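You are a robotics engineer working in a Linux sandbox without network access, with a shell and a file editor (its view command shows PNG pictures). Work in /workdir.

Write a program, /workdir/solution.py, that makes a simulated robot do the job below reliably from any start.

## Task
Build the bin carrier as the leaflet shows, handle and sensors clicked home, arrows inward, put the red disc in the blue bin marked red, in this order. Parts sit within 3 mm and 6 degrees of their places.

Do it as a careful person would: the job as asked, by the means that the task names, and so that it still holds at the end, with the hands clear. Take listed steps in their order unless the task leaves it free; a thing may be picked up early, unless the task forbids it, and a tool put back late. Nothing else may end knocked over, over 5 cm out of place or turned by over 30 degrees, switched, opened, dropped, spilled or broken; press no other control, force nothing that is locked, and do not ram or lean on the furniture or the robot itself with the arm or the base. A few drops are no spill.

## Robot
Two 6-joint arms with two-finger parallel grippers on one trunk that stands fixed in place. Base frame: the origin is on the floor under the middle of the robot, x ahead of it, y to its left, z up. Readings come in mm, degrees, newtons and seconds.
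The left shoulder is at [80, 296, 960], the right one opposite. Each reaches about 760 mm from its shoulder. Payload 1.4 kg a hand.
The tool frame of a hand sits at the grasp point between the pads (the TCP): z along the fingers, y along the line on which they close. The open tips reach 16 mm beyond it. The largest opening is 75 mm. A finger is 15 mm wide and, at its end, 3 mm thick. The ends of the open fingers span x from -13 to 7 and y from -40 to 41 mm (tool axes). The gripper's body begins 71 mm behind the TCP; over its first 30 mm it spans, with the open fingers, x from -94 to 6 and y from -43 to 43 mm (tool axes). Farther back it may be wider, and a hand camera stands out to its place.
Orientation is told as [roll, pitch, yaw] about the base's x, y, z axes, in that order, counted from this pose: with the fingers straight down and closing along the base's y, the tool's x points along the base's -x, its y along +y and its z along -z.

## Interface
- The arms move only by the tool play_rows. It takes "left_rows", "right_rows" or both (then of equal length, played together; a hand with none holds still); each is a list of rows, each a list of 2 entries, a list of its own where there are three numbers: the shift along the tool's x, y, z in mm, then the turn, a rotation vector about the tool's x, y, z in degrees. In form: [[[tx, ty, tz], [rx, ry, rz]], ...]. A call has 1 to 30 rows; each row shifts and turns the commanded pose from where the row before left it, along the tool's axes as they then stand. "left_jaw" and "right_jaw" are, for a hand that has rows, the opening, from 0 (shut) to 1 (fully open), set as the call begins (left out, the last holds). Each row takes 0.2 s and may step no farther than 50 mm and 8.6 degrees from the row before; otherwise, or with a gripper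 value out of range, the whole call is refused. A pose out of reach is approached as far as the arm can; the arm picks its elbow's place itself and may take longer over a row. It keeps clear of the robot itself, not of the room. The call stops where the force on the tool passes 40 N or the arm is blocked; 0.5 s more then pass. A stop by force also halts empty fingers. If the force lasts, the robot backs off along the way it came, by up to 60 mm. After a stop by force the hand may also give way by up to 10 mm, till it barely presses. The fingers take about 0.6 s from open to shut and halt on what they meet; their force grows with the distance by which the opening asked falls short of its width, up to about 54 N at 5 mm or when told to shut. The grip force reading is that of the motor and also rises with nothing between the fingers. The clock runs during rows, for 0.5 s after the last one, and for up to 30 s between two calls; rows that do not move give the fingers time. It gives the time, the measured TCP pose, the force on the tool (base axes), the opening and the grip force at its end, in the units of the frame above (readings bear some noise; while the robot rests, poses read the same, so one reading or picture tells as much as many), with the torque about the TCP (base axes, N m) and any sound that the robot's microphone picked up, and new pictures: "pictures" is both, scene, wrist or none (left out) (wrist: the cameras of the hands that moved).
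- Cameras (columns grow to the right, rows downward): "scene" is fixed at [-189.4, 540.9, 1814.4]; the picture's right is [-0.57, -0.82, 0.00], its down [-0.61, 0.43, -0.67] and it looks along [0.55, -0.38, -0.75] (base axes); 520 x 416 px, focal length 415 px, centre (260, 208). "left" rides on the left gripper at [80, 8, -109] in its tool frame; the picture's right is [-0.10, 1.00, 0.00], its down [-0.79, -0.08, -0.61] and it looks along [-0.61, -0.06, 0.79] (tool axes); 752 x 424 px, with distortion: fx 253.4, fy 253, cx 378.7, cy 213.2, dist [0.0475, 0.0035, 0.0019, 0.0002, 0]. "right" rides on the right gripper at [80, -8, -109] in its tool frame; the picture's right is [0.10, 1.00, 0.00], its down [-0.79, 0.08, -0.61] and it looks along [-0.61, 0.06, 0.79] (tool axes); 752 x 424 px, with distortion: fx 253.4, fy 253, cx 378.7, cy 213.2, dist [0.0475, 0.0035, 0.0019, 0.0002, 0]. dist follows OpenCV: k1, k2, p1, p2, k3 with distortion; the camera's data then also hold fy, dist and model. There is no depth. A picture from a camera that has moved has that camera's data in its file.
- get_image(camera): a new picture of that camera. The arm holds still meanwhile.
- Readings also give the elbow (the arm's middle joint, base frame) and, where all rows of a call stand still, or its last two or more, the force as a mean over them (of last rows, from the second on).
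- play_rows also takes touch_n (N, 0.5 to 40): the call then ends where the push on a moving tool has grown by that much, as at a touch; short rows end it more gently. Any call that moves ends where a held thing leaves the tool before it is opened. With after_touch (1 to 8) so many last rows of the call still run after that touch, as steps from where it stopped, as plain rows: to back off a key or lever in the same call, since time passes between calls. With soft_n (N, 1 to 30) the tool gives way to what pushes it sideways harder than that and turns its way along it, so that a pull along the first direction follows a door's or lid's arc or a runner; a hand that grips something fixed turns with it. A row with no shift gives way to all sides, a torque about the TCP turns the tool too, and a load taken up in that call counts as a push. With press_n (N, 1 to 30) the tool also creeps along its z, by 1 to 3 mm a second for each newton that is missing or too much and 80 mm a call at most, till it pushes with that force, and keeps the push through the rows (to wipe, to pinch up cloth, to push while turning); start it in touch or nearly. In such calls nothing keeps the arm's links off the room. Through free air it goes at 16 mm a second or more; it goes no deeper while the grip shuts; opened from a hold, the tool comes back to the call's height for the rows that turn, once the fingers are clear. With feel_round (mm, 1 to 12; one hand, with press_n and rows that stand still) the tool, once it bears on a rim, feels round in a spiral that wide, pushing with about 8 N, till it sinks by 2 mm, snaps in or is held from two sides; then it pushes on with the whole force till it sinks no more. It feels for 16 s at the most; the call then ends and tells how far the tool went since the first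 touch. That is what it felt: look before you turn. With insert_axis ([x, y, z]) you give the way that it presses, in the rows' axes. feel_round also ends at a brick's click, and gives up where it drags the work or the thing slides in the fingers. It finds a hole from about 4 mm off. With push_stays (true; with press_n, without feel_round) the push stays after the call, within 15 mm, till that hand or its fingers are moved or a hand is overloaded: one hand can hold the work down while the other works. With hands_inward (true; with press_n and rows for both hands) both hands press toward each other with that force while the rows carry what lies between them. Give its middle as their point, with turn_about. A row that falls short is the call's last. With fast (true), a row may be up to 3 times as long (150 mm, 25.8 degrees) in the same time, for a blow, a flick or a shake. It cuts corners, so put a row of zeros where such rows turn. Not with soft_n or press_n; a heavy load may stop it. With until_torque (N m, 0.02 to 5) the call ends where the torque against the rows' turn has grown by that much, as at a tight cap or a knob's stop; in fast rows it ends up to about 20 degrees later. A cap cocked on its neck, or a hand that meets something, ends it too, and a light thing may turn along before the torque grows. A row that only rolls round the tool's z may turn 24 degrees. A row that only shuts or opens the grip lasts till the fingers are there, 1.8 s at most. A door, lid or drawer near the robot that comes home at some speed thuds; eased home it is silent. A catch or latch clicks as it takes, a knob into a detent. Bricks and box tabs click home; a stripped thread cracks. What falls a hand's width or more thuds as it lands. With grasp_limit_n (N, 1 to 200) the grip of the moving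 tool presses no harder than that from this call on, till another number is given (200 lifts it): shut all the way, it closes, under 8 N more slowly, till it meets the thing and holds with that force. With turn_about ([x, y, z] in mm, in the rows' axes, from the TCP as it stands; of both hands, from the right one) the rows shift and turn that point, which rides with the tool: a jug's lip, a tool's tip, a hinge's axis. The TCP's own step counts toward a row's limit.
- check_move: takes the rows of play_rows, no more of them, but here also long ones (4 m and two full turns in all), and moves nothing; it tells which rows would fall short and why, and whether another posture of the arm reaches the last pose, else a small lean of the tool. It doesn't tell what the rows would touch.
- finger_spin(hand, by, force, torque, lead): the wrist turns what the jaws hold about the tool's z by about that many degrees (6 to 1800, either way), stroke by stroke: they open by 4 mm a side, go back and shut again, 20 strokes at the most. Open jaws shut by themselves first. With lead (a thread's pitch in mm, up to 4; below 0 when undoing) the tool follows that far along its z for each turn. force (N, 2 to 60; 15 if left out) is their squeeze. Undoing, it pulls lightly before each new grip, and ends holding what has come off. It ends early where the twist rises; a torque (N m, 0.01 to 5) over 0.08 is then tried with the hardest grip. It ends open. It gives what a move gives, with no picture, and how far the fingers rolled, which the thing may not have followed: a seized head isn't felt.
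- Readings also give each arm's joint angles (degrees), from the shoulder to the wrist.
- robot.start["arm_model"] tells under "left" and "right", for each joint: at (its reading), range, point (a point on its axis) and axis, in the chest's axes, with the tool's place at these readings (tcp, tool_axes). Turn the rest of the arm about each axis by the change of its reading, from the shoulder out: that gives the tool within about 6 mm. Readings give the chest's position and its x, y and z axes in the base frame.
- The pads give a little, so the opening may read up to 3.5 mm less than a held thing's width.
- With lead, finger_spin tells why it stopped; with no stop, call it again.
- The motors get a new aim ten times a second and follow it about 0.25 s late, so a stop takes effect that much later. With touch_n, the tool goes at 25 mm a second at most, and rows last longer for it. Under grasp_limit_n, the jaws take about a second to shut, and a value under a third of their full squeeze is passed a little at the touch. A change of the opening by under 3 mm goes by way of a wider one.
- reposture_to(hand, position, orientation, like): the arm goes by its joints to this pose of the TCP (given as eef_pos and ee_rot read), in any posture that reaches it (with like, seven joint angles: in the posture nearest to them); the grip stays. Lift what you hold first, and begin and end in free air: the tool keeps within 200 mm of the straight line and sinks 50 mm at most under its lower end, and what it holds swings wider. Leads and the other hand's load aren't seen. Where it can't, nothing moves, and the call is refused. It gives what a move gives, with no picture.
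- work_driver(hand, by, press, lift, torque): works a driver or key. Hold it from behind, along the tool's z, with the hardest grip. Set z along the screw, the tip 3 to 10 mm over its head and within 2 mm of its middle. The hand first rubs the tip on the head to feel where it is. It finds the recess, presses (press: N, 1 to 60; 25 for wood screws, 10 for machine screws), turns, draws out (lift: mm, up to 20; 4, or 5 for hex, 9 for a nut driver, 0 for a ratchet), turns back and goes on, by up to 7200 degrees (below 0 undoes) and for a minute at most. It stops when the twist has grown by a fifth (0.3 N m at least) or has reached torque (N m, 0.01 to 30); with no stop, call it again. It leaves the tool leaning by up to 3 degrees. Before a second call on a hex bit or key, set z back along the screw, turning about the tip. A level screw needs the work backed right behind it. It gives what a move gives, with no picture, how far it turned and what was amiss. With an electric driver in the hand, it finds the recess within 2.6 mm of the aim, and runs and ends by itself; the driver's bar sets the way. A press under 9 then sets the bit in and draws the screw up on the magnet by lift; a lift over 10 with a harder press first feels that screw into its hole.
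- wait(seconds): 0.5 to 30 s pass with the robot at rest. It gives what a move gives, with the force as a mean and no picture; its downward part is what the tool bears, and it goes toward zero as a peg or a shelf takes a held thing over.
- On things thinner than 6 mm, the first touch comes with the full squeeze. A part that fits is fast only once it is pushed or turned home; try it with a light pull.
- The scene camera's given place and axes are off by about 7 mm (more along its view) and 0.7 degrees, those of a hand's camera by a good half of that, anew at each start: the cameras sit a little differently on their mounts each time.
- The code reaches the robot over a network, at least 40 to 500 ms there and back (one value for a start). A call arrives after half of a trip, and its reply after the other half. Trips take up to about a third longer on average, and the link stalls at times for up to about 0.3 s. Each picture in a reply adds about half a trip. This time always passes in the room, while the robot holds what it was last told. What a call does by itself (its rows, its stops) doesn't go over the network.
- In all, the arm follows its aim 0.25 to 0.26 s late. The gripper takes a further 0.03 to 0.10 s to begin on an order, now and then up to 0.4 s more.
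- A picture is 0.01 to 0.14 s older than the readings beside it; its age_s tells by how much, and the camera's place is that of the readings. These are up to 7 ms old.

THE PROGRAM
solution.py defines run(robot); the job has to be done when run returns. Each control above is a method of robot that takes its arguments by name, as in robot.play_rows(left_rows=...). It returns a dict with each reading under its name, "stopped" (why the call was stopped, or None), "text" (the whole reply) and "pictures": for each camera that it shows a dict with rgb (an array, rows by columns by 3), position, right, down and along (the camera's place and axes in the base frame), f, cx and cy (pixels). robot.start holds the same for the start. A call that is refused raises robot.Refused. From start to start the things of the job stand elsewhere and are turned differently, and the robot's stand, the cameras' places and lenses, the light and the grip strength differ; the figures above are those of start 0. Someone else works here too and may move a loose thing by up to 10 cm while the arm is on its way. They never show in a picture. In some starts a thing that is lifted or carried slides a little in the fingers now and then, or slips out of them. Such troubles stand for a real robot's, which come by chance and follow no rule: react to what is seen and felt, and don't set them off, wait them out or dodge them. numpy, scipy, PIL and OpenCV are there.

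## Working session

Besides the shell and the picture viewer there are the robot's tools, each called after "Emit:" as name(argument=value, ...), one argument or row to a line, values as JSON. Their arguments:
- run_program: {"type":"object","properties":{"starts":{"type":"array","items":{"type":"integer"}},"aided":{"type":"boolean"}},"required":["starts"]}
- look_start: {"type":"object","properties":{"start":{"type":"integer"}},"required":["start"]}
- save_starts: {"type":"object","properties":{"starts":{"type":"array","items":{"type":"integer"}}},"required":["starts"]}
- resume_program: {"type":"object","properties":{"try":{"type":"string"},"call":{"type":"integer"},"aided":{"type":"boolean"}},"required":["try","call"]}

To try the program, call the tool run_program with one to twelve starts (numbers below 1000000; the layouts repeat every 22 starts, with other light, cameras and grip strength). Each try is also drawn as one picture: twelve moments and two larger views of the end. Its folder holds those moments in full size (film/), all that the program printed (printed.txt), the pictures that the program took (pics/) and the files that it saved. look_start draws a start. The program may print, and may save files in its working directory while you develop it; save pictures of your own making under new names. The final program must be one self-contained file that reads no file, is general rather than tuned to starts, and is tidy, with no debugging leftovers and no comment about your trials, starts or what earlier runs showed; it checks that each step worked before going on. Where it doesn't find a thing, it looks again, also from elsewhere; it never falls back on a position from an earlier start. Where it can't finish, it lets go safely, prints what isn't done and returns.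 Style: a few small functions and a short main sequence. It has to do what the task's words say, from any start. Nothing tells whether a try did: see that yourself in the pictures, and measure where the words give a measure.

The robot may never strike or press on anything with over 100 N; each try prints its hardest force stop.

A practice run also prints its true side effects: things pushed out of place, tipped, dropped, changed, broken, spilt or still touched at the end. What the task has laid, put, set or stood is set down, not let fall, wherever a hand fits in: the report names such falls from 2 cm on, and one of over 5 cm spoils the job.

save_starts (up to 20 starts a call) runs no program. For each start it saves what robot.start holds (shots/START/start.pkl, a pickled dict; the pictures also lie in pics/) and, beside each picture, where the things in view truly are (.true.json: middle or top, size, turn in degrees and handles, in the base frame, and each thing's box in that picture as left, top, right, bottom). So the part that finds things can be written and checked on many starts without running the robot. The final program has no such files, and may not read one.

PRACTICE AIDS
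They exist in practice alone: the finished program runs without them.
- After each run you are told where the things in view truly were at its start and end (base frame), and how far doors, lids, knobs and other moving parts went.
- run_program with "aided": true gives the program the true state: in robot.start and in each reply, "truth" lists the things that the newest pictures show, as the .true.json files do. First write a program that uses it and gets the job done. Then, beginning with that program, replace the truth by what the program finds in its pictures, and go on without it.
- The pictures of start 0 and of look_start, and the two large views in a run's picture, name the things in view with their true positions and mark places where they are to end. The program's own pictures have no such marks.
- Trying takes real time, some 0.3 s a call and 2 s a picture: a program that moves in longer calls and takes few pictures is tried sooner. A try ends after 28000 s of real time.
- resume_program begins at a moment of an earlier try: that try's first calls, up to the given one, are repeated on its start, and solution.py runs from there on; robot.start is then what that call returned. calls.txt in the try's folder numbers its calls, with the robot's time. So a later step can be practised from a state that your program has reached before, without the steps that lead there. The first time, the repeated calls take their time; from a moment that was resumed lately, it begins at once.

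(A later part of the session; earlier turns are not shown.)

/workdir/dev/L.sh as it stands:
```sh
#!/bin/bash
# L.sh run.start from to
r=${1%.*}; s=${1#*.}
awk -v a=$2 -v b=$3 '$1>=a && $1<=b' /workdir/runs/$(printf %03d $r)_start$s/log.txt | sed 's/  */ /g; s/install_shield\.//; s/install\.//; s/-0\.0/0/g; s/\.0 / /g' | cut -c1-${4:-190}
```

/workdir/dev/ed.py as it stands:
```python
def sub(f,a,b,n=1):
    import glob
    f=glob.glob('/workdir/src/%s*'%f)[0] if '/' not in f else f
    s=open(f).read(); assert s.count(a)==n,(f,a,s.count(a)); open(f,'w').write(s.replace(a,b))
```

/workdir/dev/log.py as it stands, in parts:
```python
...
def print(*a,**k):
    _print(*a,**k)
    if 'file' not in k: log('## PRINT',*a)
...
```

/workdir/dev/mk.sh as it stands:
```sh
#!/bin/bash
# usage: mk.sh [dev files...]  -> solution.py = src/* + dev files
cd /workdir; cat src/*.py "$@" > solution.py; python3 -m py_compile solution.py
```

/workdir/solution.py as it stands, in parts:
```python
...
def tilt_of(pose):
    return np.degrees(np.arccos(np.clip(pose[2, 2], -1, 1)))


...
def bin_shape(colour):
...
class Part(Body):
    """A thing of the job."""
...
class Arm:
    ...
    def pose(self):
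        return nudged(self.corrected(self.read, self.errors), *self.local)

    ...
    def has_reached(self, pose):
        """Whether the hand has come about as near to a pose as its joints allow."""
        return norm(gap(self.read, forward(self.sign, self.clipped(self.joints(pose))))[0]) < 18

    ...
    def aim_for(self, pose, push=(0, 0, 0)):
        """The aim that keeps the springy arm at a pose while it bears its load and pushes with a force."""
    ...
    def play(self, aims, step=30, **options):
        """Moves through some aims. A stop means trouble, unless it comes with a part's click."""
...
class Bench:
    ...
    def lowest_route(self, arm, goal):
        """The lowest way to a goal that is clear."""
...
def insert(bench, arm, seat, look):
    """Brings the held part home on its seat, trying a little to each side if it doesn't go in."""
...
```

Emit:
run_program(
  starts=[12,20,21,1001,1002,1003,1004,1005,1006,1007],
  aided=false,
)

```text
start 12: the simulator could not run this start; take another

start 20: the program ran to its end; ended at 850 s after 459 calls; force stops 0; side effects: none; picture: runs/033_start20/film.png
truly, at the start (base frame, mm): carrier plate middle [483.0, -19.0, 876.0], turned -95.0 degrees; bin guide middle [388.0, -301.0, 866.0], turned -92.0 degrees; bin guide middle [387.0, -353.0, 866.0], turned -92.0 degrees; bin guide middle [385.0, -405.0, 866.0], turned -92.0 degrees; bin guide middle [383.0, -457.0, 866.0], turned -92.0 degrees; splash shield middle [572.0, 412.0, 906.0], turned -91.0 degrees; carrier bin middle [456.0, 550.0, 895.0], turned -91.0 degrees; carrier bin middle [455.0, 414.0, 895.0], turned -91.0 degrees; carrier bin middle [452.0, 276.0, 895.0], turned -91.0 degrees; bin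 sensor middle [335.0, -512.0, 865.0], turned -92.0 degrees; bin sensor middle [381.0, -514.0, 865.0], turned -92.0 degrees; bin sensor middle [427.0, -515.0, 865.0], turned -92.0 degrees; pull handle middle [377.0, -633.0, 876.0], turned -2.0 degrees; red disc middle [379.0, -578.0, 890.0], turned 88.0 degrees; blue bin marked red top [463.0, 550.0, 859.0], turned -91.0 degrees; guide parts tray middle [383.0, -466.0, 869.0], turned -92.0 degrees
truly, at the end (base frame, mm): carrier plate middle [403.0, -14.0, 876.0], turned -90.0 degrees; bin guide middle [411.0, 172.0, 872.0], turned -89.0 degrees; bin guide middle [413.0, 48.0, 872.0], turned -89.0 degrees; bin guide middle [414.0, -76.0, 872.0], turned -90.0 degrees; bin guide middle [415.0, -200.0, 872.0], turned -89.0 degrees; splash shield middle [491.0, -14.0, 912.0], turned 90.0 degrees; carrier bin middle [413.0, 109.0, 901.0], turned -90.0 degrees; carrier bin middle [413.0, -14.0, 901.0], turned -90.0 degrees; carrier bin middle [415.0, -138.0, 901.0], turned -89.0 degrees; bin sensor middle [337.0, -139.0, 871.0], turned -90.0 degrees; bin sensor middle [335.0, 109.0, 871.0], turned -88.0 degrees; bin sensor middle [336.0, -15.0, 871.0], turned -90.0 degrees; pull handle middle [312.0, -15.0, 882.0], turned 91.0 degrees; red disc middle [413.0, 112.0, 867.0], turned 163.0 degrees; blue bin marked red top [420.0, 109.0, 865.0], turned -90.0 degrees; guide parts tray middle [383.0, -466.0, 869.0], turned -92.0 degrees

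start 21: the program ran to its end; ended at 826 s after 470 calls; force stops 0; side effects: none; picture: runs/033_start21/film.png
truly, at the start (base frame, mm): carrier plate middle [487.0, -12.0, 876.0], turned -97.0 degrees; bin guide middle [401.0, -285.0, 866.0], turned -88.0 degrees; bin guide middle [403.0, -337.0, 866.0], turned -88.0 degrees; bin guide middle [405.0, -388.0, 866.0], turned -88.0 degrees; bin guide middle [407.0, -440.0, 866.0], turned -88.0 degrees; splash shield middle [560.0, 438.0, 906.0], turned -87.0 degrees; carrier bin middle [435.0, 569.0, 895.0], turned -87.0 degrees; carrier bin middle [442.0, 433.0, 895.0], turned -87.0 degrees; carrier bin middle [449.0, 296.0, 895.0], turned -87.0 degrees; bin sensor middle [363.0, -499.0, 865.0], turned -88.0 degrees; bin sensor middle [409.0, -497.0, 865.0], turned -88.0 degrees; bin sensor middle [455.0, -496.0, 865.0], turned -88.0 degrees; pull handle middle [413.0, -617.0, 876.0], turned 2.0 degrees; red disc middle [411.0, -561.0, 890.0], turned 92.0 degrees; blue bin marked red top [443.0, 570.0, 859.0], turned -87.0 degrees; guide parts tray middle [407.0, -449.0, 869.0], turned -88.0 degrees
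truly, at the end (base frame, mm): carrier plate middle [394.0, -10.0, 876.0], turned -90.0 degrees; bin guide middle [403.0, 176.0, 872.0], turned -90.0 degrees; bin guide middle [404.0, 52.0, 872.0], turned -89.0 degrees; bin guide middle [404.0, -72.0, 872.0], turned -90.0 degrees; bin guide middle [405.0, -196.0, 872.0], turned -90.0 degrees; splash shield middle [482.0, -10.0, 912.0], turned 90.0 degrees; carrier bin middle [405.0, 114.0, 901.0], turned -89.0 degrees; carrier bin middle [404.0, -10.0, 901.0], turned -89.0 degrees; carrier bin middle [407.0, -134.0, 901.0], turned -89.0 degrees; bin sensor middle [327.0, -11.0, 871.0], turned -89.0 degrees; bin sensor middle [327.0, 113.0, 871.0], turned -88.0 degrees; bin sensor middle [328.0, -135.0, 871.0], turned -89.0 degrees; pull handle middle [303.0, -11.0, 882.0], turned 91.0 degrees; red disc middle [404.0, 115.0, 867.0], turned -136.0 degrees; blue bin marked red top [413.0, 114.0, 865.0], turned -89.0 degrees; guide parts tray middle [407.0, -449.0, 869.0], turned -88.0 degrees

start 1001: the program ran to its end; ended at 907 s after 472 calls; force stops 0; side effects: none; picture: runs/033_start1001/film.png
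truly, at the start (base frame, mm): carrier plate middle [520.0, -16.0, 876.0], turned -96.0 degrees; bin guide middle [419.0, -285.0, 866.0], turned -94.0 degrees; bin guide middle [416.0, -337.0, 866.0], turned -94.0 degrees; bin guide middle [413.0, -389.0, 866.0], turned -94.0 degrees; bin guide middle [409.0, -441.0, 866.0], turned -94.0 degrees; splash shield middle [555.0, 420.0, 906.0], turned -95.0 degrees; carrier bin middle [450.0, 567.0, 895.0], turned -95.0 degrees; carrier bin middle [438.0, 430.0, 895.0], turned -95.0 degrees; carrier bin middle [426.0, 294.0, 895.0], turned -95.0 degrees; bin sensor middle [360.0, -495.0, 865.0], turned -94.0 degrees; bin sensor middle [406.0, -498.0, 865.0], turned -94.0 degrees; bin sensor middle [452.0, -501.0, 865.0], turned -94.0 degrees; pull handle middle [398.0, -618.0, 876.0], turned -4.0 degrees; red disc middle [402.0, -562.0, 890.0], turned 86.0 degrees; blue bin marked red top [457.0, 566.0, 859.0], turned -95.0 degrees; guide parts tray middle [409.0, -450.0, 869.0], turned -94.0 degrees
truly, at the end (base frame, mm): carrier plate middle [406.0, -15.0, 876.0], turned -90.0 degrees; bin guide middle [416.0, 172.0, 872.0], turned -90.0 degrees; bin guide middle [416.0, 47.0, 872.0], turned -90.0 degrees; bin guide middle [416.0, -77.0, 872.0], turned -90.0 degrees; bin guide middle [416.0, -201.0, 872.0], turned -90.0 degrees; splash shield middle [494.0, -14.0, 912.0], turned 90.0 degrees; carrier bin middle [416.0, 108.0, 901.0], turned -90.0 degrees; carrier bin middle [416.0, -14.0, 901.0], turned -90.0 degrees; carrier bin middle [416.0, -138.0, 901.0], turned -89.0 degrees; bin sensor middle [338.0, 109.0, 871.0], turned -89.0 degrees; bin sensor middle [339.0, -15.0, 871.0], turned -90.0 degrees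; bin sensor middle [339.0, -139.0, 871.0], turned -90.0 degrees; pull handle middle [315.0, -15.0, 882.0], turned 90.0 degrees; red disc middle [414.0, 106.0, 867.0], turned 176.0 degrees; blue bin marked red top [424.0, 108.0, 865.0], turned -90.0 degrees; guide parts tray middle [409.0, -450.0, 869.0], turned -94.0 degrees

start 1002: the simulator could not run this start; take another

start 1003: the program ran to its end; ended at 798 s after 467 calls; force stops 0; side effects: none; picture: runs/033_start1003/film.png
truly, at the start (base frame, mm): carrier plate middle [451.0, -17.0, 876.0], turned -86.0 degrees; bin guide middle [416.0, -281.0, 866.0], turned -91.0 degrees; bin guide middle [415.0, -333.0, 866.0], turned -91.0 degrees; bin guide middle [414.0, -385.0, 866.0], turned -91.0 degrees; bin guide middle [413.0, -437.0, 866.0], turned -91.0 degrees; splash shield middle [567.0, 441.0, 906.0], turned -82.0 degrees; carrier bin middle [432.0, 561.0, 895.0], turned -82.0 degrees; carrier bin middle [451.0, 425.0, 895.0], turned -82.0 degrees; carrier bin middle [470.0, 290.0, 895.0], turned -82.0 degrees; bin sensor middle [366.0, -493.0, 865.0], turned -91.0 degrees; bin sensor middle [412.0, -494.0, 865.0], turned -91.0 degrees; bin sensor middle [458.0, -495.0, 865.0], turned -91.0 degrees; pull handle middle [409.0, -614.0, 876.0], turned -1.0 degrees; red disc middle [410.0, -558.0, 890.0], turned 89.0 degrees; blue bin marked red top [440.0, 562.0, 859.0], turned -82.0 degrees; guide parts tray middle [413.0, -446.0, 869.0], turned -91.0 degrees
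truly, at the end (base frame, mm): carrier plate middle [401.0, -16.0, 876.0], turned -90.0 degrees; bin guide middle [411.0, 170.0, 872.0], turned -90.0 degrees; bin guide middle [411.0, 46.0, 872.0], turned -90.0 degrees; bin guide middle [411.0, -78.0, 872.0], turned -90.0 degrees; bin guide middle [411.0, -202.0, 872.0], turned -90.0 degrees; splash shield middle [489.0, -16.0, 912.0], turned 90.0 degrees; carrier bin middle [411.0, 109.0, 901.0], turned -90.0 degrees; carrier bin middle [411.0, -15.0, 901.0], turned -90.0 degrees; carrier bin middle [411.0, -140.0, 901.0], turned -90.0 degrees; bin sensor middle [334.0, 108.0, 871.0], turned -89.0 degrees; bin sensor middle [334.0, -16.0, 871.0], turned -90.0 degrees; bin sensor middle [334.0, -140.0, 871.0], turned -90.0 degrees; pull handle middle [310.0, -16.0, 882.0], turned 90.0 degrees; red disc middle [412.0, 109.0, 867.0], turned -162.0 degrees; blue bin marked red top [419.0, 109.0, 865.0], turned -90.0 degrees; guide parts tray middle [413.0, -446.0, 869.0], turned -91.0 degrees

start 1004: the program ran to its end; ended at 825 s after 525 calls; force stops 0; side effects: none; picture: runs/033_start1004/film.png
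truly, at the start (base frame, mm): carrier plate middle [487.0, -13.0, 876.0], turned -101.0 degrees; bin guide middle [390.0, -290.0, 866.0], turned -90.0 degrees; bin guide middle [390.0, -342.0, 866.0], turned -90.0 degrees; bin guide middle [390.0, -394.0, 866.0], turned -90.0 degrees; bin guide middle [390.0, -446.0, 866.0], turned -90.0 degrees; splash shield middle [552.0, 433.0, 906.0], turned -87.0 degrees; carrier bin middle [428.0, 565.0, 895.0], turned -87.0 degrees; carrier bin middle [435.0, 428.0, 895.0], turned -87.0 degrees; carrier bin middle [441.0, 291.0, 895.0], turned -87.0 degrees; bin sensor middle [344.0, -503.0, 865.0], turned -90.0 degrees; bin sensor middle [390.0, -503.0, 865.0], turned -90.0 degrees; bin sensor middle [436.0, -503.0, 865.0], turned -90.0 degrees; pull handle middle [390.0, -623.0, 876.0], turned 0.0 degrees; red disc middle [390.0, -567.0, 890.0], turned 90.0 degrees; blue bin marked red top [436.0, 565.0, 859.0], turned -87.0 degrees; guide parts tray middle [390.0, -455.0, 869.0], turned -90.0 degrees
truly, at the end (base frame, mm): carrier plate middle [383.0, -13.0, 876.0], turned -90.0 degrees; bin guide middle [393.0, 173.0, 872.0], turned -89.0 degrees; bin guide middle [393.0, 49.0, 872.0], turned -90.0 degrees; bin guide middle [394.0, -75.0, 872.0], turned -90.0 degrees; bin guide middle [394.0, -199.0, 872.0], turned -90.0 degrees; splash shield middle [471.0, -14.0, 912.0], turned 90.0 degrees; carrier bin middle [394.0, 110.0, 901.0], turned -89.0 degrees; carrier bin middle [392.0, -12.0, 901.0], turned -90.0 degrees; carrier bin middle [394.0, -137.0, 901.0], turned -90.0 degrees; bin sensor middle [316.0, -13.0, 871.0], turned -90.0 degrees; bin sensor middle [316.0, 111.0, 871.0], turned -89.0 degrees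; bin sensor middle [317.0, -137.0, 871.0], turned -90.0 degrees; pull handle middle [292.0, -13.0, 882.0], turned 90.0 degrees; red disc middle [394.0, 112.0, 867.0], turned -161.0 degrees; blue bin marked red top [402.0, 110.0, 865.0], turned -89.0 degrees; guide parts tray middle [390.0, -455.0, 869.0], turned -90.0 degrees
Trying again: stopped in row 8 (left hand): the held thing left the tool; the commanded pose is now the measured one
Trying again: stopped in row 1 (right hand): the held thing left the tool; the commanded pose is now the measured one

start 1005: the program ran to its end; ended at 763 s after 471 calls; force stops 0; side effects: none; picture: runs/033_start1005/film.png
truly, at the start (base frame, mm): carrier plate middle [461.0, -19.0, 876.0], turned -86.0 degrees; bin guide middle [390.0, -289.0, 866.0], turned -92.0 degrees; bin guide middle [388.0, -341.0, 866.0], turned -92.0 degrees; bin guide middle [387.0, -393.0, 866.0], turned -92.0 degrees; bin guide middle [386.0, -445.0, 866.0], turned -92.0 degrees; splash shield middle [549.0, 417.0, 906.0], turned -87.0 degrees; carrier bin middle [425.0, 549.0, 895.0], turned -87.0 degrees; carrier bin middle [431.0, 412.0, 895.0], turned -87.0 degrees; carrier bin middle [437.0, 275.0, 895.0], turned -87.0 degrees; bin sensor middle [338.0, -501.0, 865.0], turned -92.0 degrees; bin sensor middle [384.0, -502.0, 865.0], turned -92.0 degrees; bin sensor middle [430.0, -503.0, 865.0], turned -92.0 degrees; pull handle middle [381.0, -622.0, 876.0], turned -2.0 degrees; red disc middle [382.0, -566.0, 890.0], turned 88.0 degrees; blue bin marked red top [432.0, 549.0, 859.0], turned -87.0 degrees; guide parts tray middle [385.0, -454.0, 869.0], turned -92.0 degrees
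truly, at the end (base frame, mm): carrier plate middle [392.0, -18.0, 876.0], turned -90.0 degrees; bin guide middle [402.0, 168.0, 872.0], turned -90.0 degrees; bin guide middle [402.0, 44.0, 872.0], turned -90.0 degrees; bin guide middle [401.0, -80.0, 872.0], turned -90.0 degrees; bin guide middle [401.0, -204.0, 872.0], turned -90.0 degrees; splash shield middle [480.0, -19.0, 912.0], turned 90.0 degrees; carrier bin middle [402.0, 107.0, 901.0], turned -90.0 degrees; carrier bin middle [401.0, -17.0, 901.0], turned -90.0 degrees; carrier bin middle [402.0, -142.0, 901.0], turned -90.0 degrees; bin sensor middle [325.0, 106.0, 871.0], turned -89.0 degrees; bin sensor middle [325.0, -18.0, 871.0], turned -89.0 degrees; bin sensor middle [324.0, -142.0, 871.0], turned -90.0 degrees; pull handle middle [301.0, -18.0, 882.0], turned 90.0 degrees; red disc middle [402.0, 107.0, 867.0], turned -172.0 degrees; blue bin marked red top [409.0, 107.0, 865.0], turned -90.0 degrees; guide parts tray middle [385.0, -454.0, 869.0], turned -92.0 degrees

start 1006: the program ran to its end; ended at 744 s after 471 calls; force stops 0; side effects: none; picture: runs/033_start1006/film.png
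truly, at the start (base frame, mm): carrier plate middle [471.0, -12.0, 876.0], turned -92.0 degrees; bin guide middle [399.0, -298.0, 866.0], turned -91.0 degrees; bin guide middle [399.0, -350.0, 866.0], turned -91.0 degrees; bin guide middle [398.0, -402.0, 866.0], turned -91.0 degrees; bin guide middle [397.0, -454.0, 866.0], turned -91.0 degrees; splash shield middle [563.0, 433.0, 906.0], turned -88.0 degrees; carrier bin middle [440.0, 565.0, 895.0], turned -88.0 degrees; carrier bin middle [445.0, 428.0, 895.0], turned -88.0 degrees; carrier bin middle [450.0, 291.0, 895.0], turned -88.0 degrees; bin sensor middle [350.0, -511.0, 865.0], turned -91.0 degrees; bin sensor middle [396.0, -511.0, 865.0], turned -91.0 degrees; bin sensor middle [442.0, -512.0, 865.0], turned -91.0 degrees; pull handle middle [394.0, -631.0, 876.0], turned -1.0 degrees; red disc middle [395.0, -575.0, 890.0], turned 89.0 degrees; blue bin marked red top [447.0, 566.0, 859.0], turned -88.0 degrees; guide parts tray middle [397.0, -463.0, 869.0], turned -91.0 degrees
truly, at the end (base frame, mm): carrier plate middle [402.0, -11.0, 876.0], turned -90.0 degrees; bin guide middle [410.0, 175.0, 872.0], turned -89.0 degrees; bin guide middle [411.0, 51.0, 872.0], turned -90.0 degrees; bin guide middle [412.0, -73.0, 872.0], turned -89.0 degrees; bin guide middle [413.0, -197.0, 872.0], turned -90.0 degrees; splash shield middle [490.0, -11.0, 912.0], turned 90.0 degrees; carrier bin middle [411.0, 113.0, 901.0], turned -89.0 degrees; carrier bin middle [412.0, -11.0, 901.0], turned -89.0 degrees; carrier bin middle [413.0, -135.0, 901.0], turned -89.0 degrees; bin sensor middle [335.0, -12.0, 871.0], turned -89.0 degrees; bin sensor middle [334.0, 112.0, 871.0], turned -88.0 degrees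; bin sensor middle [335.0, -136.0, 871.0], turned -90.0 degrees; pull handle middle [311.0, -12.0, 882.0], turned 91.0 degrees; red disc middle [408.0, 113.0, 867.0], turned -162.0 degrees; blue bin marked red top [419.0, 113.0, 865.0], turned -89.0 degrees; guide parts tray middle [397.0, -463.0, 869.0], turned -91.0 degrees

start 1007: the program ran to its end; ended at 793 s after 491 calls; force stops 0; side effects: none; picture: runs/033_start1007/film.png
truly, at the start (base frame, mm): carrier plate middle [510.0, 1.0, 876.0], turned -88.0 degrees; bin guide middle [417.0, -264.0, 866.0], turned -92.0 degrees; bin guide middle [415.0, -316.0, 866.0], turned -92.0 degrees; bin guide middle [412.0, -367.0, 866.0], turned -92.0 degrees; bin guide middle [410.0, -419.0, 866.0], turned -92.0 degrees; splash shield middle [554.0, 430.0, 906.0], turned -91.0 degrees; carrier bin middle [438.0, 568.0, 895.0], turned -91.0 degrees; carrier bin middle [436.0, 431.0, 895.0], turned -91.0 degrees; carrier bin middle [435.0, 294.0, 895.0], turned -91.0 degrees; bin sensor middle [362.0, -474.0, 865.0], turned -92.0 degrees; bin sensor middle [408.0, -476.0, 865.0], turned -92.0 degrees; bin sensor middle [454.0, -478.0, 865.0], turned -92.0 degrees; pull handle middle [402.0, -596.0, 876.0], turned -2.0 degrees; red disc middle [405.0, -540.0, 890.0], turned 88.0 degrees; blue bin marked red top [446.0, 568.0, 859.0], turned -91.0 degrees; guide parts tray middle [410.0, -428.0, 869.0], turned -92.0 degrees
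truly, at the end (base frame, mm): carrier plate middle [406.0, -4.0, 876.0], turned -89.0 degrees; bin guide middle [414.0, 183.0, 872.0], turned -89.0 degrees; bin guide middle [415.0, 58.0, 872.0], turned -89.0 degrees; bin guide middle [416.0, -66.0, 872.0], turned -89.0 degrees; bin guide middle [418.0, -190.0, 872.0], turned -89.0 degrees; splash shield middle [494.0, -3.0, 912.0], turned 90.0 degrees; carrier bin middle [415.0, 121.0, 901.0], turned -89.0 degrees; carrier bin middle [416.0, -3.0, 901.0], turned -89.0 degrees; carrier bin middle [417.0, -127.0, 901.0], turned -89.0 degrees; bin sensor middle [337.0, 120.0, 871.0], turned -89.0 degrees; bin sensor middle [339.0, -4.0, 871.0], turned -90.0 degrees; bin sensor middle [340.0, -128.0, 871.0], turned -90.0 degrees; pull handle middle [315.0, -4.0, 882.0], turned 91.0 degrees; red disc middle [419.0, 126.0, 867.0], turned -165.0 degrees; blue bin marked red top [422.0, 121.0, 865.0], turned -89.0 degrees; guide parts tray middle [410.0, -428.0, 869.0], turned -92.0 degrees
```

```bash
cd /workdir && dev/L.sh 32.94 463 469 170; dev/L.sh 31.73 314 319 170; sed -n '465,468p' runs/032_start94/calls.txt
```

```text
463 carry.release.move r <408.2 98.9 890.2 0.2 -27.7 89.3> w 38.9 F [-3 -2.3 -0.8]
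464 carry.release.jaw r <408.3 98.9 890.3 0.2 -27.7 89.3> w 51 F [-1 -2.5 -0.5]
465 carry.release.move r <408.9 73.5 934.5 0.7 -27.1 89.0> w 51 F [1.2 1.7 -1.6]
466 is_home.travel r <357.8 119.2 973.4 8.8 -15.7 -2.1> w 51 F [1.5 0.4 0.1]
466 ## LAG r 16.2
467 look r local [-4.3 -3.4 -5.8 -0.5 0 -0.1] pl:0.91/299 di:0.42/34 R:0.84/200 G:0.40/30 W:0.71/154 sh:0.83/61
468 survey.park.travel r <272.1 -328.7 1002.3 -0.4 -9.7 0.0> w 51 F [1.5 -0.7 1.7]
469 find_again.survey.travel l <407.1 107.5 988.4 -0.1 -11.8 -0.1> w 26.5 F [-4.7 3.6 -2.6]
314 carry.release.jaw r <330.4 107.3 880.5 0 -20 -1.5> w 41.4 F [-1.8 -1.4 0.9]
315 carry.release.move r <320.8 104.6 907.7 -1.1 -19.3 -1.5> w 41.4 F [-5.2 -7.7 -2.8]
316 is_home.travel r <353.5 115.7 975.3 8.5 -15.9 -2.5> w 41.4 F [-3.5 -5 -3.1]
316 ## LAG r 11.9
317 look r local [-5.7 -1.7 -4.6 -0.5 -0.5 -0.4] pl:0.84/726 se:0.96/102 R:0.57/42 G:0.70/198 W:0.60/121 sh:0.78/107
317 ## HOME True sensor [0 0.4 -0.1] <-66.4 124.4 -0.1 0 0 0.6> 0.96/102
317 ## PLAN t=632 cpu=48 3 right sensor [<-5 0 21 0 -10 0.0> 30] <378.5 -501.8 855.3 0 0 -6.2> <328.3 -16 861.8 0 0 -2.8>
318 pick.approach.jaw r <349.5 111.8 970.8 7.8 -15.4 -2.5> w 46.4 F [1.7 3.2 0.2]
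319 pick.approach.travel r <370.2 -504.1 913 -0.5 -10.1 -6.5> w 46.4 F [-4.2 2.3 -0.5]
465 795.8 s play_rows
466 802.4 s play_rows
467 803.3 s play_rows
468 809.1 s play_rows
```

```bash
cd /workdir && python3 - <<'EOF'
import sys; sys.path.insert(0,'dev')
from ed import sub
sub('70','''        for _ in range(4):
            arm.play([arm.aim_for(pose) for pose in self.lowest_route(arm, goal)], 40)
            if arm.has_reached(goal):
                return
            arm.aim = arm.read
''','''        for attempt in range(4):
            arm.play([arm.aim_for(pose) for pose in self.lowest_route(arm, goal)], 40)
            if arm.has_reached(goal):
                return
            if attempt:
                arm.aim = arm.read
''')
sub('10','''def tilt_of(pose):
    return np.degrees(np.arccos(np.clip(pose[2, 2], -1, 1)))


''','')
sub('35','''BINS = {colour: Part(colour + " bin", bin_shape(colour), opening=19, leeway=19, hover=58, weight=1, entry=20,
''','''BINS = {colour: Part(colour + " bin", bin_shape(colour), opening=19, leeway=19, hover=58, weight=1, entry=20, slack=2,
''')
sub('80','''        except Trouble as trouble:
            print("Trying again:", trouble)
            lost = True''','''        except Trouble as trouble:
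            print(f"Trying the {kind.name} again:", trouble)
            lost = True''')
sub('80','''            print("Trying again:", trouble)
        free_hands''','''            print("Trying the plate again:", trouble)
        free_hands''')
EOF
dev/mk.sh; awk 'length>120' solution.py; wc -l solution.py; cp -r src dev/src_v10; md5sum solution.py
```

```text
1339 solution.py
50c8a18e4a89af609909a091c9dec519  solution.py
```

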